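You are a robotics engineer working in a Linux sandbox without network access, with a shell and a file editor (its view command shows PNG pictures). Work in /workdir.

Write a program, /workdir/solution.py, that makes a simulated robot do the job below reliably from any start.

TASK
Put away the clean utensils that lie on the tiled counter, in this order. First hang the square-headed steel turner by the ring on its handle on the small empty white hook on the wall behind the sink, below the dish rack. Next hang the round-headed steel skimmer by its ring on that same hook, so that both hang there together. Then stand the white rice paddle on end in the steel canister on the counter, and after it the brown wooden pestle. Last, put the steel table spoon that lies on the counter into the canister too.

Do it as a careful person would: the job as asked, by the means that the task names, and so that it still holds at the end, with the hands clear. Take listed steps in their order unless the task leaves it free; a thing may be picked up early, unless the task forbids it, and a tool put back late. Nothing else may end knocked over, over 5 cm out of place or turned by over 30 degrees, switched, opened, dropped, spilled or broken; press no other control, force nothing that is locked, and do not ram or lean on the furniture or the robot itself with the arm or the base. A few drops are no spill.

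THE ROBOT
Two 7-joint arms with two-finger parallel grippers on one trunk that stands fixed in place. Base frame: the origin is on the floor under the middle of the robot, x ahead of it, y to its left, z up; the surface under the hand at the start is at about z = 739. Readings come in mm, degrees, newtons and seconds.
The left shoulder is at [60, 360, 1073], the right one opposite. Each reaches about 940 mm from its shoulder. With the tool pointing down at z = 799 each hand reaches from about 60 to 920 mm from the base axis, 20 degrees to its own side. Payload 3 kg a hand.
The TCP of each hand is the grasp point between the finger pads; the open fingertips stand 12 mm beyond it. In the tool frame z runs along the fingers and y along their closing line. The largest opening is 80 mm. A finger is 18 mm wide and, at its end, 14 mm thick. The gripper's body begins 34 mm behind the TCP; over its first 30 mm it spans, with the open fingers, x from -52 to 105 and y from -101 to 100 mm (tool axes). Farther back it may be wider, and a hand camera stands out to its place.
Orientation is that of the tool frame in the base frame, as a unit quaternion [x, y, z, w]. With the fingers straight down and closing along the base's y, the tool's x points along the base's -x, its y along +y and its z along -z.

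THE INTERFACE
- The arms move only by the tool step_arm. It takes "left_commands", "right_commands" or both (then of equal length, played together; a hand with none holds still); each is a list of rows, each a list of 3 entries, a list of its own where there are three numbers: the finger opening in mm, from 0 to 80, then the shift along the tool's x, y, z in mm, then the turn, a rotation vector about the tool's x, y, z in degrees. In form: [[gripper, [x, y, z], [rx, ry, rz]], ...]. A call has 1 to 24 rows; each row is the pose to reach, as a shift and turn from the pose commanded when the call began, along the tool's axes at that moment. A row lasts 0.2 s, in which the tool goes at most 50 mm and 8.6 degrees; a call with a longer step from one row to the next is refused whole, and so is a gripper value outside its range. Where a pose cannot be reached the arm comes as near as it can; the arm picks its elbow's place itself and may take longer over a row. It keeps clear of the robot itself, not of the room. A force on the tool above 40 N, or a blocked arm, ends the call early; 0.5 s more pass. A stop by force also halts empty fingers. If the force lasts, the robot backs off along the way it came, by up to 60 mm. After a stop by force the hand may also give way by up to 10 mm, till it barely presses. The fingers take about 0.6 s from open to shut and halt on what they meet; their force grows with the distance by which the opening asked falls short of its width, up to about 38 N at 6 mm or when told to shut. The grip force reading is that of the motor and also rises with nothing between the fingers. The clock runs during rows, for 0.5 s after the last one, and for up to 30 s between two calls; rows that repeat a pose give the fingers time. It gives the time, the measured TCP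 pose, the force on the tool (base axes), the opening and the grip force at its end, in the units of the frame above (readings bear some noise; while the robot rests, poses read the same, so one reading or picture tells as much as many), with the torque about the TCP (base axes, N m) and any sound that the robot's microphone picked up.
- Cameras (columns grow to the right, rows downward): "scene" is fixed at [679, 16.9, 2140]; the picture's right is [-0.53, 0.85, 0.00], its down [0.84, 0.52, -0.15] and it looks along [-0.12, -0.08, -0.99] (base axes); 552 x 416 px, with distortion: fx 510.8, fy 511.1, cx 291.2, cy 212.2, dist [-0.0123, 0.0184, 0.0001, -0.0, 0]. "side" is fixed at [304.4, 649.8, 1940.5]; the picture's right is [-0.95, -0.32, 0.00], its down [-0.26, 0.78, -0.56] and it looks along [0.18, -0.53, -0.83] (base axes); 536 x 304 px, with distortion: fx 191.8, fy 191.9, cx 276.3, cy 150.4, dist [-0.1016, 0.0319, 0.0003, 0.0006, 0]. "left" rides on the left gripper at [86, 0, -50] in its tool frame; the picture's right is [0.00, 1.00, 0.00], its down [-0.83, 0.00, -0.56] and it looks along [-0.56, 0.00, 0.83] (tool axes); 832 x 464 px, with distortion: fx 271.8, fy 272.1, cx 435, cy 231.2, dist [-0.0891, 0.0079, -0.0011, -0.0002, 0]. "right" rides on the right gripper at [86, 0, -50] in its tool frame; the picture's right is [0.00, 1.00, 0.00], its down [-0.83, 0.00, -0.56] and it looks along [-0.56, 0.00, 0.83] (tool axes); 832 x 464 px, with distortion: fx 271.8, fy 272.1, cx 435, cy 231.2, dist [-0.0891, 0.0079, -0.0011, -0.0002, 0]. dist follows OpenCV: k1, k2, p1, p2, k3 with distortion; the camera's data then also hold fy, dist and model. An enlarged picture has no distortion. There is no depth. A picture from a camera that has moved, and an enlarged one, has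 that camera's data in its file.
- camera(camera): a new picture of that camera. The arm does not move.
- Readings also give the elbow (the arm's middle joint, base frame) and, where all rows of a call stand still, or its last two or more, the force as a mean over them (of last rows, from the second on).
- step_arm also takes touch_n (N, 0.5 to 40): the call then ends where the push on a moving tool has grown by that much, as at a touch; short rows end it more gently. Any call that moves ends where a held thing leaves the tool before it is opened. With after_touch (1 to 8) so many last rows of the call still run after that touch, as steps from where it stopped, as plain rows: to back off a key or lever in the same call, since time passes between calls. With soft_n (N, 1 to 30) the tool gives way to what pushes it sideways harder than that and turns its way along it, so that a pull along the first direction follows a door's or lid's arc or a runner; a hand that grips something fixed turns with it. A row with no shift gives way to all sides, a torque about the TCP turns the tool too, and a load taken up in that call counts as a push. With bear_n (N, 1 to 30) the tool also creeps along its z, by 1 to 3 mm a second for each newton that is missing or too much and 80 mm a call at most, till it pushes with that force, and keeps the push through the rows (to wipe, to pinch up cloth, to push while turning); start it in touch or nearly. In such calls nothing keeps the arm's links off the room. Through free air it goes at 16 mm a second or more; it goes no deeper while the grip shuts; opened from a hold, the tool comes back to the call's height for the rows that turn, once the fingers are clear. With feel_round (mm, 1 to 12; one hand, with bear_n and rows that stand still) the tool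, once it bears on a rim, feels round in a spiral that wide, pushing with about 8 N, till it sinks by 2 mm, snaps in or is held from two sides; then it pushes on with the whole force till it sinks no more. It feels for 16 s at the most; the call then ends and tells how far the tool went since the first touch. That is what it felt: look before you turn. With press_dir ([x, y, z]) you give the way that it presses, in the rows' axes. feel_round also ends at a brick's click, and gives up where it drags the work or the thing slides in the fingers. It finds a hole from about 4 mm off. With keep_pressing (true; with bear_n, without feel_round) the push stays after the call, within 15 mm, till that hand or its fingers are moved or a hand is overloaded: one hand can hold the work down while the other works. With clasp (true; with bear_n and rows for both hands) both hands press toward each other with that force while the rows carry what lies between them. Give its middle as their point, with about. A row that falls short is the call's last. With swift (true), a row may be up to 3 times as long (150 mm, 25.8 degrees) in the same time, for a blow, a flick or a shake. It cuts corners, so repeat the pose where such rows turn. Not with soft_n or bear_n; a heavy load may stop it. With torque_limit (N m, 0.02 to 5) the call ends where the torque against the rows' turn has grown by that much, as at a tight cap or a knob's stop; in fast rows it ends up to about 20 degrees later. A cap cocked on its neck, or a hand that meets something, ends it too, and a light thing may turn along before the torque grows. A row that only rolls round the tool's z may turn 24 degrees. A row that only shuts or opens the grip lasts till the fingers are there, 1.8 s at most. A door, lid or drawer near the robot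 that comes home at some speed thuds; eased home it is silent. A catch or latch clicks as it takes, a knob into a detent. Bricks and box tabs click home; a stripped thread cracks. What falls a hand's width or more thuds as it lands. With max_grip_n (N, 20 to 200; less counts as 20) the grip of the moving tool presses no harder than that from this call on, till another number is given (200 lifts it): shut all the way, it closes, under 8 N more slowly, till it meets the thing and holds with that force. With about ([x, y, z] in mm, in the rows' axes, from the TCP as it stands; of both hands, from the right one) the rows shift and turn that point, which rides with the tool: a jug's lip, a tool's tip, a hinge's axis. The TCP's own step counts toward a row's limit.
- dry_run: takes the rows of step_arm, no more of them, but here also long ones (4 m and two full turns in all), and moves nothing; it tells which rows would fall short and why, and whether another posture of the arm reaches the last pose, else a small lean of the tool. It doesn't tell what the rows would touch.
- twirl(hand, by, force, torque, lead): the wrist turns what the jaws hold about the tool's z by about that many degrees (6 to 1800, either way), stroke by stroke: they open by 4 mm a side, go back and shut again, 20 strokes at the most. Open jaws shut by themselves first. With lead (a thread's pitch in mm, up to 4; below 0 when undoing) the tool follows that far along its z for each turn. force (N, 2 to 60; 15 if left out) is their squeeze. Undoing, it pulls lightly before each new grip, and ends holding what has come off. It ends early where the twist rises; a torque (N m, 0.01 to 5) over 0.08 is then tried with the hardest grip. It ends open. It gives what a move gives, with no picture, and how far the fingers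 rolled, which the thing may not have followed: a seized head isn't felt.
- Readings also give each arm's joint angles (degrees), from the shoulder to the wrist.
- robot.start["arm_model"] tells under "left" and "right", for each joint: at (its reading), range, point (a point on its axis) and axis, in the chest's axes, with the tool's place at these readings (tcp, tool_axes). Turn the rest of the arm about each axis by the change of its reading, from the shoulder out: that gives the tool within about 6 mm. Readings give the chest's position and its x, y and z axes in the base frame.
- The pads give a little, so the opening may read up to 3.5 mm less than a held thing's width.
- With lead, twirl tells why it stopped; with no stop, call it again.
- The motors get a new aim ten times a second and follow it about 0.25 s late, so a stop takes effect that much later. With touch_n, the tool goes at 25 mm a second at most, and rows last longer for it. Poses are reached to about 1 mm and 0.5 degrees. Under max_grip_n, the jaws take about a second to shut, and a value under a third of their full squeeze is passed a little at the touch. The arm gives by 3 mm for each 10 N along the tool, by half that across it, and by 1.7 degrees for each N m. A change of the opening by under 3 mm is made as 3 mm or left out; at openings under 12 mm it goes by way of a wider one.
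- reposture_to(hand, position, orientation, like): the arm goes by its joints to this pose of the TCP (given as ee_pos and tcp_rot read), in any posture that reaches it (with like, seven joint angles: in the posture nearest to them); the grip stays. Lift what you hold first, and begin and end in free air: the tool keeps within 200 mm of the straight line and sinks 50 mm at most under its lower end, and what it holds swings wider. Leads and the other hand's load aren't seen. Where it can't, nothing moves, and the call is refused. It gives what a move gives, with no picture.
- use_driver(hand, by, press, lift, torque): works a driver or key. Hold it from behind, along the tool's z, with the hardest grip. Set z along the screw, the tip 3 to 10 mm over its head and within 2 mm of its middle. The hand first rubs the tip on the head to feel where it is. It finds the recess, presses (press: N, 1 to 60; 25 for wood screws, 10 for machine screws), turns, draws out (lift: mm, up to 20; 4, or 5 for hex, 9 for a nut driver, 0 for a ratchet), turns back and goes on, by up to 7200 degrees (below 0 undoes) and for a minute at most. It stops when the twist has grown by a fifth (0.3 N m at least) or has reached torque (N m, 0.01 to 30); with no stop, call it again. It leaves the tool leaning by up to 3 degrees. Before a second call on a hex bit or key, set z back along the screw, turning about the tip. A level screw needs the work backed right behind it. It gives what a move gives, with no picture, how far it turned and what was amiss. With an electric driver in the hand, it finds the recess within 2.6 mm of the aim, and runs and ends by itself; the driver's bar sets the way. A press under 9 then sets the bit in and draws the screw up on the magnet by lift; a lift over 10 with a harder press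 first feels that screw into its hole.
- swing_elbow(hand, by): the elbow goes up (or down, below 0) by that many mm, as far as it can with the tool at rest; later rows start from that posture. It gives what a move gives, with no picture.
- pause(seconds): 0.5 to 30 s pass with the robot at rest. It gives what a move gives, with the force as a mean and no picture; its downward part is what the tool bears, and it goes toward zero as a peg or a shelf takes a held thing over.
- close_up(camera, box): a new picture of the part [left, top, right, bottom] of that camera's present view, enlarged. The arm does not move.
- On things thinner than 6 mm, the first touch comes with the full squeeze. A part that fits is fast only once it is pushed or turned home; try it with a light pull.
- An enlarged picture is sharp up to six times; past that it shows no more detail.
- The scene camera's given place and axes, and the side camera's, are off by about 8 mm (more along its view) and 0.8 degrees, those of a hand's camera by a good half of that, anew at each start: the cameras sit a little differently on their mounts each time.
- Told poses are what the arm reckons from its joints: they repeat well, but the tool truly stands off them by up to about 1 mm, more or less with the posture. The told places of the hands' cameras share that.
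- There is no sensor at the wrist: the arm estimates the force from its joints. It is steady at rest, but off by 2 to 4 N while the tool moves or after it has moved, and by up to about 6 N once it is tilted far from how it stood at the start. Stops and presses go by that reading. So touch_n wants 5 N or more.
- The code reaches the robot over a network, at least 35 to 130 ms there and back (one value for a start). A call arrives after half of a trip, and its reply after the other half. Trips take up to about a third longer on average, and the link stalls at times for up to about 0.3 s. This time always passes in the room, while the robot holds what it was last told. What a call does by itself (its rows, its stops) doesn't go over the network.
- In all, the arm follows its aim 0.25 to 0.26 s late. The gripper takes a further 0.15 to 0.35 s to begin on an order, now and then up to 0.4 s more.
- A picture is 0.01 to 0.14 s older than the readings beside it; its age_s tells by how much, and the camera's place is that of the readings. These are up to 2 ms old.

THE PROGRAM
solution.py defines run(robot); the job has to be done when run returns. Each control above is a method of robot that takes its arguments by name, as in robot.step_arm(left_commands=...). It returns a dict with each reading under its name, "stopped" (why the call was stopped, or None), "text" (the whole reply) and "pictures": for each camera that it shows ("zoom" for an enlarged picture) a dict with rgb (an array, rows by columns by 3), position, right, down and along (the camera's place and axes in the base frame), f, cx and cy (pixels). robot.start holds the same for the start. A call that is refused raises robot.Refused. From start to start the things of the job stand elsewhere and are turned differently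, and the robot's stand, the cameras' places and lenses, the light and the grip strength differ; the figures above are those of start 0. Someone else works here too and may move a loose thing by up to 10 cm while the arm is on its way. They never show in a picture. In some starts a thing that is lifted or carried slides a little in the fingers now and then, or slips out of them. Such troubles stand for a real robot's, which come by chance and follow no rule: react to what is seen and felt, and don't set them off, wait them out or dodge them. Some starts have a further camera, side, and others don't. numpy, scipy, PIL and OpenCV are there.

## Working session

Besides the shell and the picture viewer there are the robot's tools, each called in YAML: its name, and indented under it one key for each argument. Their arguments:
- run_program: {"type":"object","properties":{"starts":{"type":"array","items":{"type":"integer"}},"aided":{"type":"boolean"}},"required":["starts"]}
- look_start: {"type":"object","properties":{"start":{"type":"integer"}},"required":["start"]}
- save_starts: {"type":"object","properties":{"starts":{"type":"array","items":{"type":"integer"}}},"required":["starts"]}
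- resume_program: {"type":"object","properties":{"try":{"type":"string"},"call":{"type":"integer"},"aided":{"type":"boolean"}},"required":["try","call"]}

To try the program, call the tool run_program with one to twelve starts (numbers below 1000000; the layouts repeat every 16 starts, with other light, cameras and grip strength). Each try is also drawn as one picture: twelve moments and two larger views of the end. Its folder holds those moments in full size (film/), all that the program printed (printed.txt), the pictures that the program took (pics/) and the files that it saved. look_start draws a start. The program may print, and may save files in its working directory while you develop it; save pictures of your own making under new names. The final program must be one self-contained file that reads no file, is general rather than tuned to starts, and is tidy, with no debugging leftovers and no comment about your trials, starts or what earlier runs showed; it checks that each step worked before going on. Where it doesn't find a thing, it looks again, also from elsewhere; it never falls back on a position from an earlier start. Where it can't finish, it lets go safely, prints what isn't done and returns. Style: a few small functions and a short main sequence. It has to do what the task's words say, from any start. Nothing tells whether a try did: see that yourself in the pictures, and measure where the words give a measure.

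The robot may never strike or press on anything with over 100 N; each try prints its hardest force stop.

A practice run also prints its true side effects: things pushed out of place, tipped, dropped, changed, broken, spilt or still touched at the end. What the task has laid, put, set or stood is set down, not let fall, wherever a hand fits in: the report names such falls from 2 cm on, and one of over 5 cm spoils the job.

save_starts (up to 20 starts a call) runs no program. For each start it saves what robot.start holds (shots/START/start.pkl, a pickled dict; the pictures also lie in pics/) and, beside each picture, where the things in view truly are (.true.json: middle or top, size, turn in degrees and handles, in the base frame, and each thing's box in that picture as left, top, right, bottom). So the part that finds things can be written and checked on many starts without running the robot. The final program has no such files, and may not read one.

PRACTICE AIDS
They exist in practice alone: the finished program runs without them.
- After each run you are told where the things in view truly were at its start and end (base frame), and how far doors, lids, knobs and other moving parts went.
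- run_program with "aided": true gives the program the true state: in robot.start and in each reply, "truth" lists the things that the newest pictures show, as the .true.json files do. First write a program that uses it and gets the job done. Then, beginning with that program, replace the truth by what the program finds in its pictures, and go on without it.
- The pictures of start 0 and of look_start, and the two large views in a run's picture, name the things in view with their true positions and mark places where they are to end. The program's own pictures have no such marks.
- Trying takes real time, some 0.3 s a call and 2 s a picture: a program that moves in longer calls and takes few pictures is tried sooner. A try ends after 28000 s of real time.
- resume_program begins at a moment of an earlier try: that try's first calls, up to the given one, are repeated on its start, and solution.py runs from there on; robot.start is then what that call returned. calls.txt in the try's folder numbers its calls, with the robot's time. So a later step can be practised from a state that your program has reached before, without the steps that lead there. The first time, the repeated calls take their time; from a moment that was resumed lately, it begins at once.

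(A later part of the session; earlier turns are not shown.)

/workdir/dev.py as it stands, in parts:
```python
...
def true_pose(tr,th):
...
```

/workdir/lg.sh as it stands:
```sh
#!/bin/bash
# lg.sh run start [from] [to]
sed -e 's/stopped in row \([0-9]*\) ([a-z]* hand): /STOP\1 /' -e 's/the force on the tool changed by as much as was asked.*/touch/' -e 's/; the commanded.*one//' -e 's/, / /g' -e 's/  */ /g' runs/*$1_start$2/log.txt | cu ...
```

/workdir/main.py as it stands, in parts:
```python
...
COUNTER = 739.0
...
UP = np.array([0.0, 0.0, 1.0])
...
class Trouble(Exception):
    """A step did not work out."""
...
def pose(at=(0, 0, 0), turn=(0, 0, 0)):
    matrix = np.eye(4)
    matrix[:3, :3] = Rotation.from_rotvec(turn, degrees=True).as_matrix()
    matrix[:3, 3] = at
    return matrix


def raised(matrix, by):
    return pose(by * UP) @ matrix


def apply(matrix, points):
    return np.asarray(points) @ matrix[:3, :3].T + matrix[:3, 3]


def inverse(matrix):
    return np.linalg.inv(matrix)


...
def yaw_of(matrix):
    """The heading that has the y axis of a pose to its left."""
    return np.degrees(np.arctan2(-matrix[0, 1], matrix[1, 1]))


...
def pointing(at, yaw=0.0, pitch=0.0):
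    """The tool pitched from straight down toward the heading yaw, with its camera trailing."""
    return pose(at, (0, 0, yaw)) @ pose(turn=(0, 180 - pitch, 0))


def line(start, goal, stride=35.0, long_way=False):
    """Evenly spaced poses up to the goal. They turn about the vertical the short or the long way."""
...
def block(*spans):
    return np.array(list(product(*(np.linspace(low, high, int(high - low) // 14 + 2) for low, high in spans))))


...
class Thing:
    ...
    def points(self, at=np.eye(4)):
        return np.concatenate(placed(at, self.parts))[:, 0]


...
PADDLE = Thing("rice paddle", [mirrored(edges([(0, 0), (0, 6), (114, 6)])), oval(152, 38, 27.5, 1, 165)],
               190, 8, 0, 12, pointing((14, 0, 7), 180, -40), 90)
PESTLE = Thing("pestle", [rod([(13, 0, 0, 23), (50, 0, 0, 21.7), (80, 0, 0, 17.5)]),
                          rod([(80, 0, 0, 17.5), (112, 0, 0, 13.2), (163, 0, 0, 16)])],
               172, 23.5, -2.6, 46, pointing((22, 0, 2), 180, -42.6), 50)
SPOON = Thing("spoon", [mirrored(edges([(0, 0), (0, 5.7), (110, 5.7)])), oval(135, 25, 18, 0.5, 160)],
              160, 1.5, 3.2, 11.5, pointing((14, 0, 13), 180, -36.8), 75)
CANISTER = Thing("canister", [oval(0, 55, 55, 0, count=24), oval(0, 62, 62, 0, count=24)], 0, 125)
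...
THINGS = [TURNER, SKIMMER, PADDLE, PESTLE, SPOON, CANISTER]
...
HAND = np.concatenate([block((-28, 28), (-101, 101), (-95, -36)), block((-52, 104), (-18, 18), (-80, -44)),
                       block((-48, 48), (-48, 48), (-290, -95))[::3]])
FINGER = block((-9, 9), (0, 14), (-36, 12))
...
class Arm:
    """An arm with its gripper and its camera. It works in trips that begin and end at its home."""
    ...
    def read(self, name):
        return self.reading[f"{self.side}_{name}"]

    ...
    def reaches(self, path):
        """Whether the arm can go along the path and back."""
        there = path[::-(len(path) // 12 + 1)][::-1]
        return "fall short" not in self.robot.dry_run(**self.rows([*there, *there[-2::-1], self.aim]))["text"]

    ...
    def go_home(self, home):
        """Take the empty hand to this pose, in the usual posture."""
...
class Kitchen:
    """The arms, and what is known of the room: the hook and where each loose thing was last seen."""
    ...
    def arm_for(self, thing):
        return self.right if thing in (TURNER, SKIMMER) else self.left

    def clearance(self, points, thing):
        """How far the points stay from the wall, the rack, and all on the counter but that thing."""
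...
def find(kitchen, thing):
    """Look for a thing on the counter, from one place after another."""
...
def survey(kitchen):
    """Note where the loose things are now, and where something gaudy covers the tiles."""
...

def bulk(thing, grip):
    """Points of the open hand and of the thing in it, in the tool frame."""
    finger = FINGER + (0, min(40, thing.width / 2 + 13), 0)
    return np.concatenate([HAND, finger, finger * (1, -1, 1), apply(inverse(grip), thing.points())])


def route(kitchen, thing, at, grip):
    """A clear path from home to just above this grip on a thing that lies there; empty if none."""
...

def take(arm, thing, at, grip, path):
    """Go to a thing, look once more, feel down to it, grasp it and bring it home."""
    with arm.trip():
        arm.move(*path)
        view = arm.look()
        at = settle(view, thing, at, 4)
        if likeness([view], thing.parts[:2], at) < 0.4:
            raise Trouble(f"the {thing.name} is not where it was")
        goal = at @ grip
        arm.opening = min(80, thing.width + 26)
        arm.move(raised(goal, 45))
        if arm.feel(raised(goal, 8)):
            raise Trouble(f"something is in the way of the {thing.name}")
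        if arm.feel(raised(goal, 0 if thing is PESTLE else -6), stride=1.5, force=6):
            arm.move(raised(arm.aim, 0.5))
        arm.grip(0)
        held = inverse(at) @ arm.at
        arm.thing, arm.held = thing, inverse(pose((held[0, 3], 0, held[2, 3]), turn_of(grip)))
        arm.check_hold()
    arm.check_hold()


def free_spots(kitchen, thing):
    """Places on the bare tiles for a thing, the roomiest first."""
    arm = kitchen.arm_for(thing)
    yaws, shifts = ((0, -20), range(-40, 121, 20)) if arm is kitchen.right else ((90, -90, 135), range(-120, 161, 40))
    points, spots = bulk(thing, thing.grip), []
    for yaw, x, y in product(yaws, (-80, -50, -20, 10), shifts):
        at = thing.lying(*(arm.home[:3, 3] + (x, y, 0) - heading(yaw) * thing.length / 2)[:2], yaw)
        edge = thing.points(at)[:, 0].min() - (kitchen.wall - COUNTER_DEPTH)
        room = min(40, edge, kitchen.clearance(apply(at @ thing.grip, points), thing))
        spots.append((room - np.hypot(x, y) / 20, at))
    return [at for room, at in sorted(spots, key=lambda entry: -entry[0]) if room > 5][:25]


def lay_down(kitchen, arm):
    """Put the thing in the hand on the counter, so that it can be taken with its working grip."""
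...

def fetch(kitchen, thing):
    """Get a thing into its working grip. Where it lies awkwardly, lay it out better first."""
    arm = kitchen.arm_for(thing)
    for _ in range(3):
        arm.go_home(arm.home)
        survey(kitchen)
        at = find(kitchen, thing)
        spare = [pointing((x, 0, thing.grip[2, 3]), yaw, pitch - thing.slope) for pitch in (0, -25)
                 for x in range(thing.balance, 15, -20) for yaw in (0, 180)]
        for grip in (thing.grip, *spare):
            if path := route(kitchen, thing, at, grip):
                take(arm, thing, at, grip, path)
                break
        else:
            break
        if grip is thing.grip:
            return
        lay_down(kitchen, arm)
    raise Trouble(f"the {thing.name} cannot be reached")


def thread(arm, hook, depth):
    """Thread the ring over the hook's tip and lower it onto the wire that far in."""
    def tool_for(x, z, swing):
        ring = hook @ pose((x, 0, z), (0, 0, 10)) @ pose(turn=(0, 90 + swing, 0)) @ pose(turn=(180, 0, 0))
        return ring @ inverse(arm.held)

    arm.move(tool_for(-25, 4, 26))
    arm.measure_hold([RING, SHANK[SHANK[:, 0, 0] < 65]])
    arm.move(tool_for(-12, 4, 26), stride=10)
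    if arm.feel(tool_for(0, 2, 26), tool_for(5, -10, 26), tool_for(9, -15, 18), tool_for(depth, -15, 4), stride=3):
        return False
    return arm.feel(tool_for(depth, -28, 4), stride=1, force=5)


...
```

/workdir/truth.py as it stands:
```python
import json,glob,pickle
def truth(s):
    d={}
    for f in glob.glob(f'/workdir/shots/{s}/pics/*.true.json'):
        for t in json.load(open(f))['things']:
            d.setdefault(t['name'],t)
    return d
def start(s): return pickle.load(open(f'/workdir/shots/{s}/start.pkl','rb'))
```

run_program:
  starts: [28,26]
  aided: true

```text
start 28: the program ran to its end; ended at 49 s after 28 calls; force stops 0; side effects: none; picture: runs/012_start28/film.png
truly, at the start (base frame, mm): steel turner middle [511.0, -30.0, 741.0], turned -90.0 degrees; white hook top [821.0, -454.0, 1175.0], turned -90.0 degrees; steel skimmer middle [513.0, 100.0, 741.0], turned -90.0 degrees; rice paddle middle [460.0, 260.0, 744.0], turned -90.0 degrees; rack pot top [630.0, 215.0, 743.0], turned 67.0 degrees; pestle middle [593.0, 413.0, 759.0], turned -90.0 degrees; table spoon middle [403.0, 497.0, 741.0], turned 41.0 degrees; steel canister middle [630.0, 215.0, 802.0], turned 67.0 degrees; rice bowl middle [710.0, -185.0, 1379.0], turned -90.0 degrees; rice bowl middle [710.0, -249.0, 1379.0], turned -90.0 degrees; rice bowl middle [710.0, -313.0, 1379.0], turned -90.0 degrees; rice bowl middle [710.0, -377.0, 1379.0], turned -90.0 degrees; small cup middle [670.0, -442.0, 1353.0], turned 110.0 degrees; steel dipper middle [802.0, 212.0, 1262.0], turned 0.0 degrees; towel loop middle [816.0, 122.0, 1381.0], turned -90.0 degrees; kitchen tap spout middle [736.0, -260.0, 976.0], turned to 0.0 degrees (shut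 -45.0, open 25.0)
truly, at the end (base frame, mm): steel turner middle [511.0, -30.0, 741.0], turned -90.0 degrees; white hook top [821.0, -454.0, 1175.0], turned -90.0 degrees; steel skimmer middle [513.0, 100.0, 741.0], turned -90.0 degrees; rice paddle middle [460.0, 260.0, 744.0], turned -90.0 degrees; rack pot top [630.0, 215.0, 743.0], turned 67.0 degrees; pestle middle [593.0, 413.0, 759.0], turned -90.0 degrees; table spoon middle [403.0, 497.0, 741.0], turned 41.0 degrees; steel canister middle [630.0, 215.0, 802.0], turned 67.0 degrees; hand towel middle [816.0, 485.0, 1158.0], its own corners [[801.0, 550.0, 1059.0], [814.0, 418.0, 1107.0], [825.0, 428.0, 1069.0], [835.0, 546.0, 1107.0]], 17% lying open; bag of garlic middle [739.0, 672.0, 1160.0], turned -90.0 degrees; kitchen tap spout middle [736.0, -260.0, 976.0], turned to 0.0 degrees (shut -45.0, open 25.0); hand towel middle [812.0, 119.0, 1187.0], its own corners [[789.0, 165.0, 1139.0], [806.0, 54.0, 1051.0], [816.0, 122.0, 1367.0], [832.0, 164.0, 1130.0]], 19% lying open; round serving tray middle [820.0, -177.0, 990.0], turned -90.0 degrees; plastic colander middle [716.0, 570.0, 774.0], turned -90.0 degrees; steel dipper middle [802.0, 212.0, 1262.0], turned 0.0 degrees; dish rag middle [742.0, 29.0, 763.0], its own corners [[767.0, 117.0, 742.0], [761.0, -19.0, 742.0], [782.0, -31.0, 844.0], [632.0, 101.0, 746.0]], 43% lying open
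truly, parts that move: kitchen tap spout turns from -45 (shut) to 25 (open) degrees: 0 at the start, 0 to 0 on the way, 0 at the end; kitchen tap lever turns from 0 (shut) to 50 (open) degrees: 0 at the start, 0 to 0 on the way, 0 at the end
ValueError('operands could not be broadcast together with shapes (88,4) (3,) ')

start 26: the program ran to its end; ended at 53 s after 28 calls; force stops 0; side effects: none; picture: runs/012_start26/film.png
truly, at the start (base frame, mm): steel turner middle [561.0, -30.0, 741.0], turned -90.0 degrees; white hook top [871.0, -454.0, 1175.0], turned -90.0 degrees; steel skimmer middle [563.0, 100.0, 741.0], turned -90.0 degrees; rice paddle middle [451.0, 376.0, 744.0], turned 94.0 degrees; rack pot top [574.0, 214.0, 743.0], turned 18.0 degrees; pestle middle [643.0, 413.0, 759.0], turned -90.0 degrees; table spoon middle [492.0, 574.0, 741.0], turned 35.0 degrees; steel canister middle [574.0, 214.0, 802.0], turned 18.0 degrees; rice bowl middle [760.0, -185.0, 1379.0], turned -90.0 degrees; rice bowl middle [760.0, -249.0, 1379.0], turned -90.0 degrees; rice bowl middle [760.0, -313.0, 1379.0], turned -90.0 degrees; rice bowl middle [760.0, -377.0, 1379.0], turned -90.0 degrees; small cup middle [720.0, -442.0, 1353.0], turned 110.0 degrees; steel dipper middle [852.0, 212.0, 1262.0], turned 0.0 degrees; rice bowl middle [765.0, -265.0, 1606.0], turned -90.0 degrees; tea cup middle [800.0, -173.0, 1603.0], turned -90.0 degrees
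truly, at the end (base frame, mm): steel turner middle [561.0, -30.0, 741.0], turned -90.0 degrees; white hook top [871.0, -454.0, 1175.0], turned -90.0 degrees; steel skimmer middle [563.0, 100.0, 741.0], turned -90.0 degrees; rice paddle middle [451.0, 376.0, 744.0], turned 94.0 degrees; rack pot top [574.0, 214.0, 743.0], turned 18.0 degrees; pestle middle [643.0, 413.0, 759.0], turned -90.0 degrees; table spoon middle [492.0, 574.0, 741.0], turned 35.0 degrees; steel canister middle [574.0, 214.0, 802.0], turned 18.0 degrees; bag of garlic middle [789.0, 672.0, 1160.0], turned -90.0 degrees; hand towel middle [866.0, 485.0, 1158.0], its own corners [[851.0, 550.0, 1059.0], [864.0, 418.0, 1107.0], [875.0, 428.0, 1069.0], [885.0, 546.0, 1107.0]], 17% lying open; kitchen tap spout middle [786.0, -260.0, 976.0], turned to 0.0 degrees (shut -45.0, open 25.0); hand towel middle [862.0, 119.0, 1187.0], its own corners [[839.0, 165.0, 1139.0], [856.0, 54.0, 1051.0], [866.0, 122.0, 1367.0], [882.0, 164.0, 1130.0]], 19% lying open; round serving tray middle [870.0, -177.0, 990.0], turned -90.0 degrees; plastic colander middle [766.0, 570.0, 774.0], turned -90.0 degrees; steel dipper middle [852.0, 212.0, 1262.0], turned 0.0 degrees; dish rag middle [792.0, 29.0, 763.0], its own corners [[817.0, 117.0, 742.0], [811.0, -19.0, 742.0], [832.0, -31.0, 844.0], [682.0, 101.0, 746.0]], 43% lying open
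truly, parts that move: kitchen tap spout turns from -45 (shut) to 25 (open) degrees: 0 at the start, 0 to 0 on the way, 0 at the end; kitchen tap lever turns from 0 (shut) to 50 (open) degrees: 0 at the start, 0 to 0 on the way, 0 at the end
ValueError('operands could not be broadcast together with shapes (88,4) (3,) ')
```

```bash
cd /workdir && sed -i 's/return np.concatenate(placed(at, self.parts))\[:, 0\]$/return apply(at, np.concatenate(self.parts)[:, 0, :3])/' main.py && ./lg.sh 012 26 | tail -32 | head -24; cat > t8.py <<'E'
from dev import *
import main
class R:
    def __init__(s): s.start=start(0)
Arm.reaches=lambda s,p:True
for s in range(16):
    tr=truth(s); k=Kitchen(R()); hx,hy,_=tr['white hook']['top']; k.hook=pose((hx-15,hy,1188))
    for arm,y in((k.left,900),(k.right,450)): arm.home=arm.aim=pointing((k.wall-340,hy+y,1060))
    k.places={th:true_pose(s,th) for th in THINGS}
    g=block((k.wall-400,k.wall-120),(-100,900),(COUNTER,COUNTER)); g=g[(np.hypot(g[:,0]-(k.wall-126),g[:,1]-hy-1024)<108)|((g[:,0]>k.wall-210)&(abs(g[:,1]-hy-510)<60))]
    k.clutter[0]=np.c_[g+72*UP,np.zeros(len(g))]; out=[]; t0=time.time()
    for thing in THINGS[:5]:
        at=k.places[thing]
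        spare=[(x,yaw,pitch) for pitch in (0,-25) for x in range(thing.balance,15,-20) for yaw in (0,180)]
        for sp in (None,*spare):
            grip=thing.grip if sp is None else pointing((sp[0],0,thing.grip[2,3]),sp[1],sp[2]-thing.slope)
            if route(k,thing,at,grip): break
        else: sp='NONE'
        o='' if sp is None else str(sp)
        if sp and sp!='NONE':
            for a in free_spots(k,thing):
                if route(k,thing,a,grip) and route(k,thing,a,thing.grip): o+='->(%.0f %.0f %.0f)'%(a[0,3]-k.wall,a[1,3]-hy-454,yaw_of(a)); break
            else: o+='->NOROOM'
        out.append(thing.name[-6:]+' %.0f '%k.clearance(apply(at@thing.grip,bulk(thing,thing.grip)),thing)+o)
        k.done.append(thing); del k.places[thing]
    print(s,' | '.join(out),'%.1f'%(time.time()-t0))
E
python3 t8.py
```

```text
 48.0 #24 r go_home (550.5 -5.5 1059.7 | y0.2) p-0 [-32 52 90 103 -53 82 68] F [1.3 2.7 0.6] gap 79.9 
 48.8 #25 r fetch>go_home (551.4 -6.0 1060.1 | y-0.3) p-0 [-32 52 90 103 -52 82 68] F [1.0 2.9 2.0] gap 79.9 
 50.8 #26 l fetch>survey>move (461.2 443.8 1059.6 | y-0.1) p-0 [-3 -24 -8 145 -4 59 -9] F [0.0 -3.1 -0.1] gap 79.9 
 53.0 #28 l fetch>survey>trip (550.1 445.8 1060.9 | y-0.1) p-0 [-2 -8 -8 129 -1 58 -9] F [-1.0 -0.8 0.2] gap 79.9 
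 53.0 Traceback (most recent call last):
 File "solution.py" line 800 in run
 try: _run0(_Robot(robot))
 ~~~~~^^^^^^^^^^^^^^^
 File "solution.py" line 730 in run
 put_away(kitchen TURNER hang 25)
 ~~~~~~~~^^^^^^^^^^^^^^^^^^^^^^^^^^^
 File "solution.py" line 713 in put_away
 fetch(kitchen thing)
 ~~~~~^^^^^^^^^^^^^^^^
 File "solution.py" line 631 in fetch
 survey(kitchen)
 ~~~~~~^^^^^^^^^
 File "solution.py" line 548 in survey
 spot(kitchen arm view thing)
 ~~~~^^^^^^^^^^^^^^^^^^^^^^^^^^^
 File "solution.py" line 519 in spot
 close = arm.enlarge(view thing.points(guess))
 File "solution.py" line 767 in _g
 v = f(s *a **k); v.tag = 'v%03d' % _n[0]
0 turner 2 NONE | kimmer -1 NONE | paddle -4 (90, 0, 0)->(-420 311 90) | pestle 15  | spoon 87  1.4
1 turner 5 (100, 0, 0)->(-441 -3 -20) | kimmer -1 NONE | paddle -6 (90, 0, 0)->(-420 231 90) | pestle -0 NONE | spoon 12  1.9
2 turner 5 (100, 0, 0)->(-441 -3 -20) | kimmer -1 NONE | paddle -7 (70, 0, 0)->(-420 271 90) | pestle 32  | spoon 69  2.0
3 turner 3 NONE | kimmer -2 NONE | paddle -22 (90, 0, 0)->(-360 661 -90) | pestle 39  | spoon 74  1.4
4 turner 2 NONE | kimmer -1 NONE | paddle 7 (90, 0, 0)->(-420 231 90) | pestle 36  | spoon 94  1.5
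5 turner 5 (100, 0, 0)->(-441 -3 -20) | kimmer -1 NONE | paddle 19 (90, 0, 0)->(-360 701 -90) | pestle 17  | spoon 142  2.2Traceback (most recent call last):
  File "/workdir/t8.py", line 7, in <module>
    tr=truth(s); k=Kitchen(R()); hx,hy,_=tr['white hook']['top']; k.hook=pose((hx-15,hy,1188))
                                         ~~^^^^^^^^^^^^^^
KeyError: 'white hook'
```

```bash
cd /workdir && python3 - <<'E'
s=open('main.py').read()
old=s[s.index("def bulk("):s.index("def take(")]
new='''def hand_round(thing):
    finger = FINGER + (0, min(40, thing.width / 2 + 13), 0)
    return np.concatenate([HAND, finger, finger * (1, -1, 1)])


def route(kitchen, thing, at, grip):
    """A clear path from home to just above this grip on a thing that lies there; empty if none."""
    arm, goal, hand = kitchen.arm_for(thing), at @ grip, hand_round(thing)
    if kitchen.clearance(apply(goal, hand), thing) < 3:
        return []
    laden = np.concatenate([hand, thing.points(inverse(grip))])
    for lift, long_way in product((110, 200), (False, True)):
        path = line(arm.aim, raised(goal, lift), long_way=long_way)
        if (len(path) < 45 and all(kitchen.clearance(apply(step, laden), thing) > 3 for step in path[::-2])
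                and arm.reaches(path + [goal])):
            return path + [raised(goal, 65)]
    return []


'''
s=s.replace(old,new)
s=s.replace("    points, spots = bulk(thing, thing.grip), []\n","    points, spots = np.concatenate([apply(thing.grip, hand_round(thing)), thing.points()]), []\n")
s=s.replace("kitchen.clearance(apply(at @ thing.grip, points), thing))","kitchen.clearance(apply(at, points), thing))")
open('main.py','w').write(s)
s=open('t8.py').read()
s=s.replace("hx,hy,_=tr['white hook']['top']","hx,hy,_=np.add(tr['steel turner']['centre'],(310,-424,0))").replace("bulk(thing,thing.grip)","hand_round(thing)")
open('t8.py','w').write(s)
E
python3 t8.py
```

```text
0 turner 27  | kimmer 21  | paddle -4 (90, 0, 0)->(-420 311 90) | pestle 15  | spoon 180  1.1
1 turner 27  | kimmer 22  | paddle -6 (90, 0, 0)->(-420 231 90) | pestle -0 NONE | spoon 12  1.0
2 turner 27  | kimmer -0 (100, 0, 0)->(-443 -3 -20) | paddle -7 (70, 0, 0)->(-420 271 90) | pestle 32  | spoon 102  1.5
3 turner 27  | kimmer 21  | paddle -22 (90, 0, 0)->(-390 701 -90) | pestle 43  | spoon 74  1.4
4 turner 27  | kimmer 13  | paddle 7 (90, 0, 0)->(-420 231 90) | pestle 36  | spoon 157  1.2
5 turner 27  | kimmer 21  | paddle 19 (90, 0, 0)->(-390 701 -90) | pestle 17  | spoon 142  1.0
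6 turner 27  | kimmer 35  | paddle 10  | pestle 20  | spoon 123  0.2
7 turner 27  | kimmer 20  | paddle 87  | pestle 36  | spoon 77  0.3
8 turner 27  | kimmer 12  | paddle 69  | pestle 47  | spoon 204  0.3
9 turner 27  | kimmer 22  | paddle 75  | pestle -11 NONE | spoon -2 (75, 0, 0)->(-390 526 -90) 0.7
10 turner 27  | kimmer -6 (20, 0, 0)->(-443 -3 -20) | paddle -6 (90, 0, 0)->(-390 461 -90) | pestle 4  | spoon 169  1.6
11 turner 27  | kimmer 24  | paddle 37  | pestle 37  | spoon 1 (75, 0, 0)->(-390 526 -90) 0.6
12 turner 27  | kimmer 5  | paddle -13 (90, 0, 0)->(-420 231 90) | pestle 27  | spoon 194  1.1
13 turner 27  | kimmer 21  | paddle -16 (90, 0, 0)->(-390 701 -90) | pestle 16  | spoon 55  1.4
14 turner 27  | kimmer 20  | paddle 180  | pestle 23  | spoon -65 (75, 0, 0)->(-390 526 -90) 0.8
15 turner 27  | kimmer 21  | paddle -5 (90, 0, 0)->(-420 271 90) | pestle 27  | spoon 158  1.2
```

```bash
cd /workdir && python3 - <<'E'
from dev import *
for s in range(16):
    tr=truth(s); o=np.subtract(tr['steel turner']['centre'],(561,-30,741))
    print(s,o[:2],*[f"{th.name[-6:]} {(true_pose(s,th)[:2,3]-o[:2]).round()} {yaw_of(true_pose(s,th)):.0f}" for th in (PADDLE,PESTLE,SPOON,CANISTER)])
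E
```

```text
0 [0. 0.] paddle [560. 232.] -178 pestle [559. 393.] 14 spoon [413. 574.] 4 nister [684. 267.] -0
1 [ 50. -50.] paddle [560. 277.] -177 pestle [559. 393.] 14 spoon [500. 482.] 100 nister [665. 263.] -0
2 [-50. -50.] paddle [502. 336.] -85 pestle [559. 393.] 14 spoon [494. 514.] 54 nister [676. 207.] -0
3 [ 0. 50.] paddle [584. 220.] 168 pestle [559. 393.] 14 spoon [461. 441.] 106 nister [711. 257.] -0
4 [-100.    0.] paddle [532. 287.] -139 pestle [559. 393.] 14 spoon [444. 486.] 43 nister [706. 210.] -0
5 [-50. -50.] paddle [562. 161.] 138 pestle [559. 393.] 14 spoon [414. 333.] 52 nister [714. 277.] -0
6 [-50. -50.] paddle [443. 361.] -76 pestle [559. 393.] 14 spoon [471. 574.] -31 nister [688. 263.] -0
7 [  0. -50.] paddle [401. 428.] -52 pestle [559. 393.] 14 spoon [517. 623.] -55 nister [697. 225.] -0
8 [-50. -50.] paddle [398. 310.] -57 pestle [559. 393.] 14 spoon [390. 610.] 34 nister [695. 224.] -0
9 [ 50. -50.] paddle [397. 311.] -44 pestle [559. 392.] 14 spoon [545. 565.] 111 nister [657. 270.] -0
10 [0. 0.] paddle [458. 281.] 94 pestle [559. 393.] 14 spoon [426. 528.] 35 nister [574. 214.] -0
11 [-50. -50.] paddle [494. 172.] 93 pestle [559. 393.] 14 spoon [547. 631.] -147 nister [689. 232.] -0
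12 [-50.   0.] paddle [510. 355.] -90 pestle [559. 393.] 14 spoon [393. 445.] 41 nister [680. 215.] -0
13 [0. 0.] paddle [585. 167.] 153 pestle [559. 392.] 14 spoon [496. 296.] 93 nister [727. 253.] -0
14 [-100.    0.] paddle [382. 212.] 5 pestle [559. 393.] 14 spoon [627. 501.] 167 nister [691. 265.] -0
15 [-50. -50.] paddle [566. 191.] 154 pestle [559. 393.] 14 spoon [438. 506.] 12 nister [683. 241.] -0
```

```bash
cd /workdir && python3 - <<'E'
s=open('main.py').read()
old=s[s.index("def fetch("):s.index("def thread(")]
new='''def grips(kitchen, thing, at):
    """Ways to take a thing, and whether they serve for the job: the working grip, then upright ones.
    Jaws that come in askew swing the thing into line."""
    upright = [pointing((x, 0, thing.grip[2, 3]), yaw, -thing.slope)
               for x in range(thing.balance, 15, -20) for yaw in (0, 180)]
    for skews, choice in (((0, -12, 12, -24, 24), [thing.grip]), ((0, -20, 20, -40, 40), upright)):
        for skew, grip in product(skews, choice):
            swing = pose(grip[:3, 3], (0, 0, skew)) @ pose(-grip[:3, 3])
            if skew == 0 or kitchen.clearance(thing.points(at @ swing), thing) > 0:
                yield grip, swing


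def fetch(kitchen, thing):
    """Get a thing into its working grip. Where it lies awkwardly, lay it out better first."""
    arm = kitchen.arm_for(thing)
    for _ in range(3):
        arm.go_home(arm.home)
        survey(kitchen)
        at = find(kitchen, thing)
        for grip, swing in grips(kitchen, thing, at):
            if path := route(kitchen, thing, at @ swing, grip):
                take(arm, thing, at, swing, grip, path)
                break
        else:
            break
        if grip is thing.grip:
            return
        lay_down(kitchen, arm)
    raise Trouble(f"the {thing.name} cannot be reached")


'''
s=s.replace(old,new)
s=s.replace("def take(arm, thing, at, grip, path):","def take(arm, thing, at, swing, grip, path):")
s=s.replace("        goal = at @ grip\n        arm.opening","        goal = at @ swing @ grip\n        arm.opening")
s=s.replace("held = inverse(at) @ arm.at\n","held = inverse(at @ swing) @ arm.at\n")
open('main.py','w').write(s)
s=open('t8.py').read()
old=s[s.index("        spare="):s.index("            for a in free")]
s=s.replace(old,'''        for grip,swing in grips(k,thing,at):
            if route(k,thing,at@swing,grip): sp=None if grip is thing.grip else (round(grip[0,3]),round(yaw_of(grip))); break
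        else: sp='NONE'
        o='s%.0f '%yaw_of(swing)+('' if sp is None else str(sp))
        if sp and sp!='NONE':
''')
open('t8.py','w').write(s)
E
python3 t8.py
```

```text
0 turner 27 s-0  | kimmer 21 s-0  | paddle -4 s-0 (90, 0)->(-420 311 90) | pestle 15 s-0  | spoon 180 s-0  1.0
1 turner 27 s-0  | kimmer 22 s-0  | paddle -6 s-0 (90, 0)->(-420 231 90) | pestle -0 s-12  | spoon 12 s-0  0.9
2 turner 27 s-0  | kimmer -0 s-0 (100, 0)->(-443 -3 -20) | paddle -7 s-0 (70, 0)->(-420 271 90) | pestle 32 s-0  | spoon 102 s-0  1.3
3 turner 27 s-0  | kimmer 21 s-0  | paddle -22 s-0 (90, 0)->(-390 701 -90) | pestle 43 s-0  | spoon 74 s-0  1.2
4 turner 27 s-0  | kimmer 13 s-0  | paddle 7 s-0 (90, 0)->(-420 231 90) | pestle 36 s-0  | spoon 157 s-0  1.2
5 turner 27 s-0  | kimmer 21 s-0  | paddle 19 s-0 (90, 0)->(-390 701 -90) | pestle 17 s-0  | spoon 142 s-0  1.1
6 turner 27 s-0  | kimmer 35 s-0  | paddle 10 s-0  | pestle 20 s-0  | spoon 123 s-0  0.3
7 turner 27 s-0  | kimmer 20 s-0  | paddle 87 s-0  | pestle 36 s-0  | spoon 77 s-0  0.3
8 turner 27 s-0  | kimmer 12 s-0  | paddle 69 s-0  | pestle 47 s-0  | spoon 204 s-0  0.3
9 turner 27 s-0  | kimmer 22 s-0  | paddle 75 s-0  | pestle -11 s-12  | spoon -2 s-24  0.4
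10 turner 27 s-0  | kimmer -6 s-0 (20, 0)->(-443 -3 -20) | paddle -6 s-0 (90, 0)->(-390 461 -90) | pestle 4 s-0  | spoon 169 s-0  1.5
11 turner 27 s-0  | kimmer 24 s-0  | paddle 37 s-0  | pestle 37 s-0  | spoon 1 s-0 (75, 0)->(-390 526 -90) 0.6
12 turner 27 s-0  | kimmer 5 s-0  | paddle -13 s-0 (90, 0)->(-420 231 90) | pestle 27 s-0  | spoon 194 s-0  0.9
13 turner 27 s-0  | kimmer 21 s-0  | paddle -16 s-0 (90, 0)->(-390 701 -90) | pestle 16 s-0  | spoon 55 s-0  1.0
14 turner 27 s-0  | kimmer 20 s-0  | paddle 180 s-0  | pestle 23 s-0  | spoon -65 s-0 (75, 0)->(-390 526 -90) 0.6
15 turner 27 s-0  | kimmer 21 s-0  | paddle -5 s-0 (90, 0)->(-420 271 90) | pestle 27 s-0  | spoon 158 s-0  0.9
```

```bash
cd /workdir && cat main.py tail.py > solution.py
```

```text
(no output)
```

run_program:
  starts: [28,26]
  aided: true

```text
start 28: the program ran to its end; ended at 1067 s after 885 calls; force stops 1, the hardest at 40 N; side effects: table spoon is still touched; picture: runs/013_start28/film.png
truly, at the start (base frame, mm): steel turner middle [511.0, -30.0, 741.0], turned -90.0 degrees; white hook top [821.0, -454.0, 1175.0], turned -90.0 degrees; steel skimmer middle [513.0, 100.0, 741.0], turned -90.0 degrees; rice paddle middle [460.0, 260.0, 744.0], turned -90.0 degrees; rack pot top [630.0, 215.0, 743.0], turned 67.0 degrees; pestle middle [593.0, 413.0, 759.0], turned -90.0 degrees; table spoon middle [403.0, 497.0, 741.0], turned 41.0 degrees; steel canister middle [630.0, 215.0, 802.0], turned 67.0 degrees; rice bowl middle [710.0, -185.0, 1379.0], turned -90.0 degrees; rice bowl middle [710.0, -249.0, 1379.0], turned -90.0 degrees; rice bowl middle [710.0, -313.0, 1379.0], turned -90.0 degrees; rice bowl middle [710.0, -377.0, 1379.0],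 turned -90.0 degrees; small cup middle [670.0, -442.0, 1353.0], turned 110.0 degrees; steel dipper middle [802.0, 212.0, 1262.0], turned 0.0 degrees; towel loop middle [816.0, 122.0, 1381.0], turned -90.0 degrees; kitchen tap spout middle [736.0, -260.0, 976.0], turned to 0.0 degrees (shut -45.0, open 25.0)
truly, at the end (base frame, mm): steel turner middle [828.0, -454.0, 1057.0], turned 99.0 degrees; white hook top [821.0, -454.0, 1175.0], turned -90.0 degrees; steel skimmer middle [819.0, -455.0, 1054.0], turned 100.0 degrees; rice paddle middle [660.0, 176.0, 835.0], turned 132.0 degrees; rack pot top [630.0, 215.0, 743.0], turned 67.0 degrees; pestle middle [652.0, 215.0, 829.0], turned -40.0 degrees; table spoon middle [458.0, 444.0, 1008.0], turned 180.0 degrees; steel canister middle [630.0, 215.0, 802.0], turned 67.0 degrees; hand towel middle [816.0, 485.0, 1158.0], its own corners [[801.0, 550.0, 1059.0], [814.0, 418.0, 1107.0], [825.0, 428.0, 1069.0], [835.0, 546.0, 1107.0]], 17% lying open; bag of garlic middle [739.0, 672.0, 1160.0], turned -90.0 degrees; kitchen tap spout middle [736.0, -260.0, 976.0], turned to 0.0 degrees (shut -45.0, open 25.0); plastic colander middle [716.0, 570.0, 774.0], turned -90.0 degrees; steel dipper middle [802.0, 212.0, 1262.0], turned 0.0 degrees; small cup middle [670.0, -442.0, 1353.0], turned 110.0 degrees; rice bowl middle [710.0, -313.0, 1379.0], turned -90.0 degrees; rice bowl middle [710.0, -249.0, 1379.0], turned -90.0 degrees
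truly, parts that move: kitchen tap spout turns from -45 (shut) to 25 (open) degrees: 0 at the start, 0 to 0 on the way, 0 at the end; kitchen tap lever turns from 0 (shut) to 50 (open) degrees: 0 at the start, 0 to 0 on the way, 0 at the end
Trying again: the rice paddle is not in the hand
Trying again: the rice paddle does not show in the hand
Trying again: the canister was not found
Trying again: the canister was not found
Trying again: the canister was not found
Trying again: the canister was not found
Trying again: the canister was not found
Trying again: the canister was not found
Trying again: the canister was not found
Trying again: the canister was not found

start 26: the program ran to its end; ended at 732 s after 485 calls; force stops 0; side effects: rice paddle is still touched; picture: runs/013_start26/film.png
truly, at the start (base frame, mm): steel turner middle [561.0, -30.0, 741.0], turned -90.0 degrees; white hook top [871.0, -454.0, 1175.0], turned -90.0 degrees; steel skimmer middle [563.0, 100.0, 741.0], turned -90.0 degrees; rice paddle middle [451.0, 376.0, 744.0], turned 94.0 degrees; rack pot top [574.0, 214.0, 743.0], turned 18.0 degrees; pestle middle [643.0, 413.0, 759.0], turned -90.0 degrees; table spoon middle [492.0, 574.0, 741.0], turned 35.0 degrees; steel canister middle [574.0, 214.0, 802.0], turned 18.0 degrees; rice bowl middle [760.0, -185.0, 1379.0], turned -90.0 degrees; rice bowl middle [760.0, -249.0, 1379.0], turned -90.0 degrees; rice bowl middle [760.0, -313.0, 1379.0], turned -90.0 degrees; rice bowl middle [760.0, -377.0, 1379.0], turned -90.0 degrees; small cup middle [720.0, -442.0, 1353.0], turned 110.0 degrees; steel dipper middle [852.0, 212.0, 1262.0], turned 0.0 degrees; rice bowl middle [765.0, -265.0, 1606.0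], turned -90.0 degrees; tea cup middle [800.0, -173.0, 1603.0], turned -90.0 degrees
truly, at the end (base frame, mm): steel turner middle [879.0, -454.0, 1056.0], turned 99.0 degrees; white hook top [871.0, -454.0, 1175.0], turned -90.0 degrees; steel skimmer middle [613.0, -362.0, 622.0], turned -1.0 degrees; rice paddle middle [558.0, 444.0, 1053.0], turned 0.0 degrees; rack pot top [574.0, 214.0, 743.0], turned 18.0 degrees; pestle middle [643.0, 413.0, 759.0], turned -90.0 degrees; table spoon middle [492.0, 574.0, 741.0], turned 35.0 degrees; steel canister middle [574.0, 214.0, 802.0], turned 18.0 degrees; hand towel middle [866.0, 485.0, 1158.0], its own corners [[851.0, 550.0, 1059.0], [864.0, 418.0, 1107.0], [875.0, 428.0, 1069.0], [885.0, 546.0, 1107.0]], 17% lying open; bag of garlic middle [789.0, 672.0, 1160.0], turned -90.0 degrees; plastic colander middle [766.0, 570.0, 774.0], turned -90.0 degrees; steel dipper middle [852.0, 212.0, 1262.0], turned 0.0 degrees; kitchen tap spout middle [786.0, -260.0, 976.0], turned to 0.0 degrees (shut -45.0, open 25.0); small cup middle [720.0, -442.0, 1353.0], turned 110.0 degrees
truly, parts that move: kitchen tap spout turns from -45 (shut) to 25 (open) degrees: 0 at the start, 0 to 0 on the way, 0 at the end; kitchen tap lever turns from 0 (shut) to 50 (open) degrees: 0 at the start, 0 to 0 on the way, 0 at the end
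Trying again: the ring of the turner did not go onto the hook
Trying again: the ring of the skimmer did not go onto the hook
Trying again: the skimmer is not in the hand
Trying again: the skimmer was not found
Trying again: the skimmer was not found
Trying again: the skimmer was not found
Trying again: there is no room for the rice paddle
Trying again: there is no room for the rice paddle
Trying again: there is no room for the rice paddle
Trying again: there is no room for the rice paddle
Trying again: there is no room for the rice paddle
Trying again: there is no room for the rice paddle
Trying again: there is no room for the rice paddle
Trying again: there is no room for the rice paddle
Trying again: there is no room for the rice paddle
Trying again: there is no room for the rice paddle
Trying again: there is no room for the rice paddle
Trying again: there is no room for the rice paddle
Trying again: there is no room for the rice paddle
Trying again: there is no room for the rice paddle
Trying again: there is no room for the rice paddle
```

```bash
cd /workdir && ./lg.sh 013 26 | grep -n "thread\|TROUBLE\|hold change\|left the\|hang" | grep -v "trip\b.*F\|>trip" | cut -c1-175 | head -70
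```

```text
41: 81.8 #53 r hang>move (555.7 -276.0 1090.3 | y-101.9) p66 [-99 64 100 142 3 35 99] F [0.7 -1.7 0.8] gap 12.9 
42: 86.5 #54 r hang>move (559.4 -455.8 1110.1 | y-170.2) p110 [-121 65 96 152 134 44 -27] F [0.5 -0.7 -0.8] gap 12.9 
43: 88.7 #55 r hang>thread>move (785.7 -462.8 1131.3 | y-170.1) p98 [-78 54 81 106 147 27 -22] F [-0.1 -0.5 2.1] gap 12.9 
44: 88.7 like hang>thread>measure_hold turner v057 (830.4 -456.5 1194.4 | 90.9 8.0 -145.3) [0.7 0.98] 0.77 TRUE [-0.1 -1.3 -4. ] tilt 20/64 age 0
45: 88.7 hold change (-1.8 1.3 0.0 | -0.0 -0.0 0.1)
46: 90.2 #58 r hang>thread>move (796.9 -461.7 1128.9 | y-170.2) p98 [-75 54 79 103 146 26 -22] F [0.3 -1.4 0.0] gap 12.9 
47: 95.6 #59 r hang>thread>feel (827.5 -460.7 1104.4 | y-170.1) p106 [-70 63 76 99 137 35 -21] F [1.1 -0.4 -0.4] gap 12.9 
48: 100.0 #60 r hang>thread>feel (852.1 -458.2 1099.4 | y-169.9) p116 [-65 69 74 94 127 45 -18] F [1.1 -1.5 -1.3] gap 12.9 STOP19 touch
49: 101.3 #61 r hang>thread>feel (852.3 -458.5 1099.0 | y-170.1) p117 [-65 69 74 94 127 45 -18] F [0.1 -0.6 0.6] gap 12.9 STOP3 touch
53: 115.3 #65 r hang>thread>move (784.3 -461.6 1128.5 | y-169.8) p98 [-77 53 80 106 146 27 -21] F [-1.5 1.5 0.5] gap 12.9 
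54: 115.3 like hang>thread>measure_hold turner v067 (830.0 -454.6 1194.4 | 90.9 7.8 -144.8) [0.59 0.64] 0.60 TRUE [ 2.6 -1.6 -9.7] tilt 11/64 age 0
55: 115.3 hold change (-3.0 -0.2 -0.0 | -0.0 -0.0 0.3)
56: 116.8 #68 r hang>thread>move (796.0 -462.8 1125.2 | y-170.3) p98 [-75 54 78 104 146 27 -21] F [0.8 0.1 1.2] gap 12.9 
57: 122.2 #69 r hang>thread>feel (827.3 -461.2 1100.7 | y-170.1) p106 [-69 62 75 99 137 36 -20] F [-3.6 0.8 1.3] gap 12.9 
58: 127.2 #70 r hang>thread>feel (854.0 -458.7 1094.9 | y-170.0) p118 [-64 69 72 94 127 48 -17] F [0.5 0.1 0.4] gap 12.9 STOP22 touch
59: 128.3 #71 r hang>thread>feel (854.0 -458.2 1095.8 | y-170.0) p118 [-64 69 72 94 127 48 -17] F [0.4 0.9 0.5] gap 12.9 STOP2 touch
63: 142.5 #75 r hang>thread>move (783.9 -463.0 1125.6 | y-170.1) p98 [-77 52 79 107 147 28 -20] F [0.1 -0.3 -0.7] gap 12.9 
64: 142.5 like hang>thread>measure_hold turner v077 (828.6 -455.0 1188.5 | 90.2 6.8 -144.5) [0.55 0.61] 0.57 TRUE [ 0.6 -3.3 -12.4] tilt 7/64 age 0
65: 142.5 hold change (3.0 -1.7 -0.0 | -0.0 0.0 1.2)
66: 144.0 #78 r hang>thread>move (797.4 -462.6 1128.8 | y-170.6) p98 [-74 52 78 104 148 27 -20] F [-0.8 0.2 -0.5] gap 12.9 
67: 149.4 #79 r hang>thread>feel (828.3 -460.9 1104.7 | y-170.3) p106 [-69 61 75 99 138 36 -19] F [-1.4 1.8 -1.2] gap 12.9 
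68: 153.2 #80 r hang>thread>feel (847.3 -458.9 1100.5 | y-170.3) p115 [-65 66 73 96 131 45 -17] F [-0.7 -2.3 0.5] gap 12.9 STOP16 touch
69: 155.2 #81 r hang>thread>feel (853.5 -458.6 1098.2 | y-170.3) p118 [-64 68 72 94 129 48 -16] F [0.5 -0.3 -0.6] gap 12.9 STOP7 touch
70: 156.2 #82 r hang>thread>feel (853.5 -458.4 1098.7 | y-170.3) p118 [-64 68 72 94 129 48 -16] F [0.3 -0.9 -0.1] gap 12.9 STOP2 touch
74: 168.4 !! TROUBLE the ring of the turner did not go onto the hook
112: 231.3 #126 r hang>move (557.5 -277.0 1090.2 | y-102.1) p66 [-98 65 100 141 0 36 101] F [-1.9 -2.5 1.4] gap 12.9 
113: 236.3 #127 r hang>move (561.0 -456.9 1109.2 | y-169.9) p110 [-121 60 97 152 134 46 -23] F [-1.3 1.2 1.4] gap 12.9 
114: 239.1 #128 r hang>thread>move (786.6 -464.8 1128.7 | y-170.0) p98 [-77 51 78 106 146 28 -18] F [-0.1 -0.3 1.2] gap 12.9 
115: 239.1 like hang>thread>measure_hold turner v130 (830.8 -458.9 1190.4 | 90.9 8.6 -145.6) [0.8 0.95] 0.84 TRUE [-1.8 -1.3 -0.7] tilt 25/64 age 0
116: 239.1 hold change (-0.5 1.5 0.0 | 0.0 -0.0 -0.2)
117: 240.7 #131 r hang>thread>move (799.3 -463.5 1129.3 | y-169.9) p98 [-74 51 77 103 145 27 -18] F [-1.7 0.8 1.4] gap 12.9 
118: 246.8 #132 r hang>thread>feel (830.4 -460.0 1105.2 | y-170.0) p107 [-68 60 73 99 137 37 -18] F [0.3 0.1 0.2] gap 12.9 
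119: 252.0 #133 r hang>thread>feel (861.9 -457.6 1097.9 | y-169.8) p120 [-62 68 70 92 126 50 -15] F [0.5 -1.0 0.9] gap 12.9 
120: 254.4 #134 r hang>thread>feel (862.1 -457.3 1094.2 | y-169.8) p120 [-61 69 70 91 126 51 -15] F [0.7 -1.5 2.2] gap 12.9 STOP9 touch
121: 256.1 #135 r hang>thread>feel (862.1 -457.8 1094.3 | y-169.8) p120 [-61 68 70 91 126 51 -15] F [0.6 -1.8 2.3] gap 12.9 STOP6 touch
122: 256.9 #136 r hang>move (861.0 -458.8 1094.3 | y-169.8) p120 [-62 68 70 92 126 51 -15] F [-0.2 -2.1 0.4] gap 12.9 
123: 257.9 #137 r hang>let_go>grip (861.1 -458.6 1094.6 | y-170.3) p120 [-62 68 70 92 126 51 -16] F [0.8 -2.9 -0.4] gap 40.1 
127: 274.0 #141 r hang>move (704.5 -386.2 1127.7 | y-170.0) p110 [-87 52 86 130 148 52 -28] F [0.3 -0.8 0.6] gap 40.1 
128: 274.0 like hang turner v143 (877.4 -457.1 1168.2 | -9.5 90.2 10.8) [0.64 0.75 0.41] 0.50 TRUE [-0.9 1. 3.3] tilt 1/89 age 0
190: 368.4 #211 r hang>move (554.5 -275.8 1090.1 | y-102.0) p66 [-99 64 100 142 2 35 99] F [0.4 -1.2 -0.3] gap 12.9 
191: 373.3 #212 r hang>move (558.0 -456.0 1109.4 | y-170.0) p110 [-122 57 97 153 134 49 -21] F [0.5 1.3 0.2] gap 12.9 
192: 375.3 #213 r hang>thread>move (784.0 -464.9 1129.8 | y-170.1) p98 [-77 48 78 107 146 30 -16] F [-0.7 -0.1 -0.6] gap 12.9 
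193: 375.3 like hang>thread>measure_hold skimmer v215 (828.9 -458.2 1193.3 | 91.2 8.0 -145.2) [0.72 0.93] 0.77 TRUE [ 0.3 -2. -4.1] tilt 20/64 age 0
194: 375.3 hold change (-1.6 0.8 0.0 | 0.0 -0.0 0.1)
195: 376.8 #216 r hang>thread>move (796.0 -463.3 1128.0 | y-170.1) p98 [-74 49 76 104 145 29 -16] F [-1.0 1.0 0.8] gap 12.9 
196: 382.2 #217 r hang>thread>feel (826.8 -461.6 1103.7 | y-170.0) p106 [-68 57 72 100 138 38 -16] F [-1.2 -1.9 0.7] gap 12.9 
197: 387.6 #218 r hang>thread>feel (850.7 -458.4 1096.4 | y-170.3) p120 [-63 66 69 95 128 53 -15] F [-1.5 -0.7 -0.1] gap 12.9 
198: 391.0 #219 r hang>thread>feel (850.4 -458.4 1083.8 | y-170.3) p120 [-62 67 68 95 128 54 -15] F [0.2 -0.7 1.4] gap 12.9 
202: 408.9 #223 r hang>thread>move (784.3 -462.9 1128.5 | y-170.2) p98 [-76 48 77 107 146 30 -15] F [-2.1 -0.7 1.7] gap 12.9 
203: 408.9 like hang>thread>measure_hold skimmer v225 (830.5 -456.0 1194.7 | 91.2 7.9 -145.3) [0.64 0.8 ] 0.68 TRUE [ 2.4 -1.3 -7.7] tilt 15/64 age 0
204: 408.9 hold change (-3.0 0.0 0.0 | 0.0 -0.0 -0.1)
205: 410.4 #226 r hang>thread>move (796.1 -462.8 1126.1 | y-170.2) p98 [-74 48 75 104 146 29 -15] F [-0.4 0.9 1.7] gap 12.9 
206: 415.8 #227 r hang>thread>feel (826.7 -461.3 1100.3 | y-169.6) p106 [-68 56 71 100 138 39 -15] F [0.3 -1.5 0.3] gap 12.9 
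207: 421.2 #228 r hang>thread>feel (850.7 -457.8 1093.5 | y-169.9) p120 [-63 66 68 95 128 53 -15] F [-0.9 0.2 0.6] gap 12.9 
208: 424.4 #229 r hang>thread>feel (850.6 -458.8 1080.2 | y-169.9) p120 [-62 67 67 94 127 54 -15] F [-1.1 -1.0 0.5] gap 12.9 
212: 442.2 #233 r hang>thread>move (783.5 -463.1 1126.1 | y-169.9) p98 [-76 47 76 108 146 31 -14] F [-1.4 -0.3 1.1] gap 12.9 
213: 442.2 like hang>thread>measure_hold skimmer v235 (829.4 -455.9 1191.1 | 90.8 7.9 -145.0) [0.66 0.78] 0.69 TRUE [ 1.8 -2. -7.9] tilt 15/64 age 0
214: 442.2 hold change (1.1 0.0 -0.0 | -0.0 0.0 0.2)
215: 443.8 #236 r hang>thread>move (797.0 -462.7 1126.2 | y-170.0) p98 [-73 48 74 104 145 30 -14] F [-1.9 -1.1 1.7] gap 12.9 
216: 449.2 #237 r hang>thread>feel (826.9 -461.4 1101.8 | y-170.1) p106 [-68 56 71 100 139 39 -15] F [-2.7 0.6 1.2] gap 12.9 
217: 454.6 #238 r hang>thread>feel (850.6 -458.1 1094.9 | y-169.9) p120 [-62 65 68 95 129 54 -14] F [-1.3 -0.5 -2.3] gap 12.9 
218: 458.0 #239 r hang>thread>feel (850.4 -457.8 1083.5 | y-169.7) p120 [-62 66 67 95 128 54 -14] F [0.6 1.4 2.3] gap 12.9 STOP14 touch
219: 459.4 #240 r hang>thread>feel (851.4 -457.8 1081.7 | y-170.3) p120 [-62 66 67 95 128 55 -15] F [0.3 0.1 2.3] gap 12.9 
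224: 476.4 !! TROUBLE the ring of the skimmer did not go onto the hook
262: 540.1 #285 r hang>move (557.1 -274.9 1089.8 | y-101.8) p66 [-99 64 100 141 4 36 98] F [-1.5 -1.5 1.2] gap 12.9 
263: 544.9 #286 r hang>move (560.9 -455.6 1110.5 | y-170.1) p110 [-120 66 96 151 134 42 -28] F [0.7 0.4 1.5] gap 12.9 
264: 546.9 #287 r hang>thread>move (786.1 -462.7 1131.0 | y-169.7) p98 [-78 56 81 105 146 26 -23] F [1.1 1.0 0.8] gap 12.9 
265: 546.9 like hang>thread>measure_hold skimmer v289 (830.4 -455.6 1193.6 | 90.5 7.6 -144.4) [0.62 0.87] 0.68 TRUE [ 0.1 -1.9 -7.9] tilt 16/64 age 0
266: 546.9 hold change (-1.0 1.0 0.0 | -0.0 -0.0 0.8)
267: 548.4 #290 r hang>thread>move (798.2 -461.7 1128.9 | y-170.6) p98 [-75 55 80 103 148 26 -24] F [-0.8 -1.2 0.8] gap 12.9 
```

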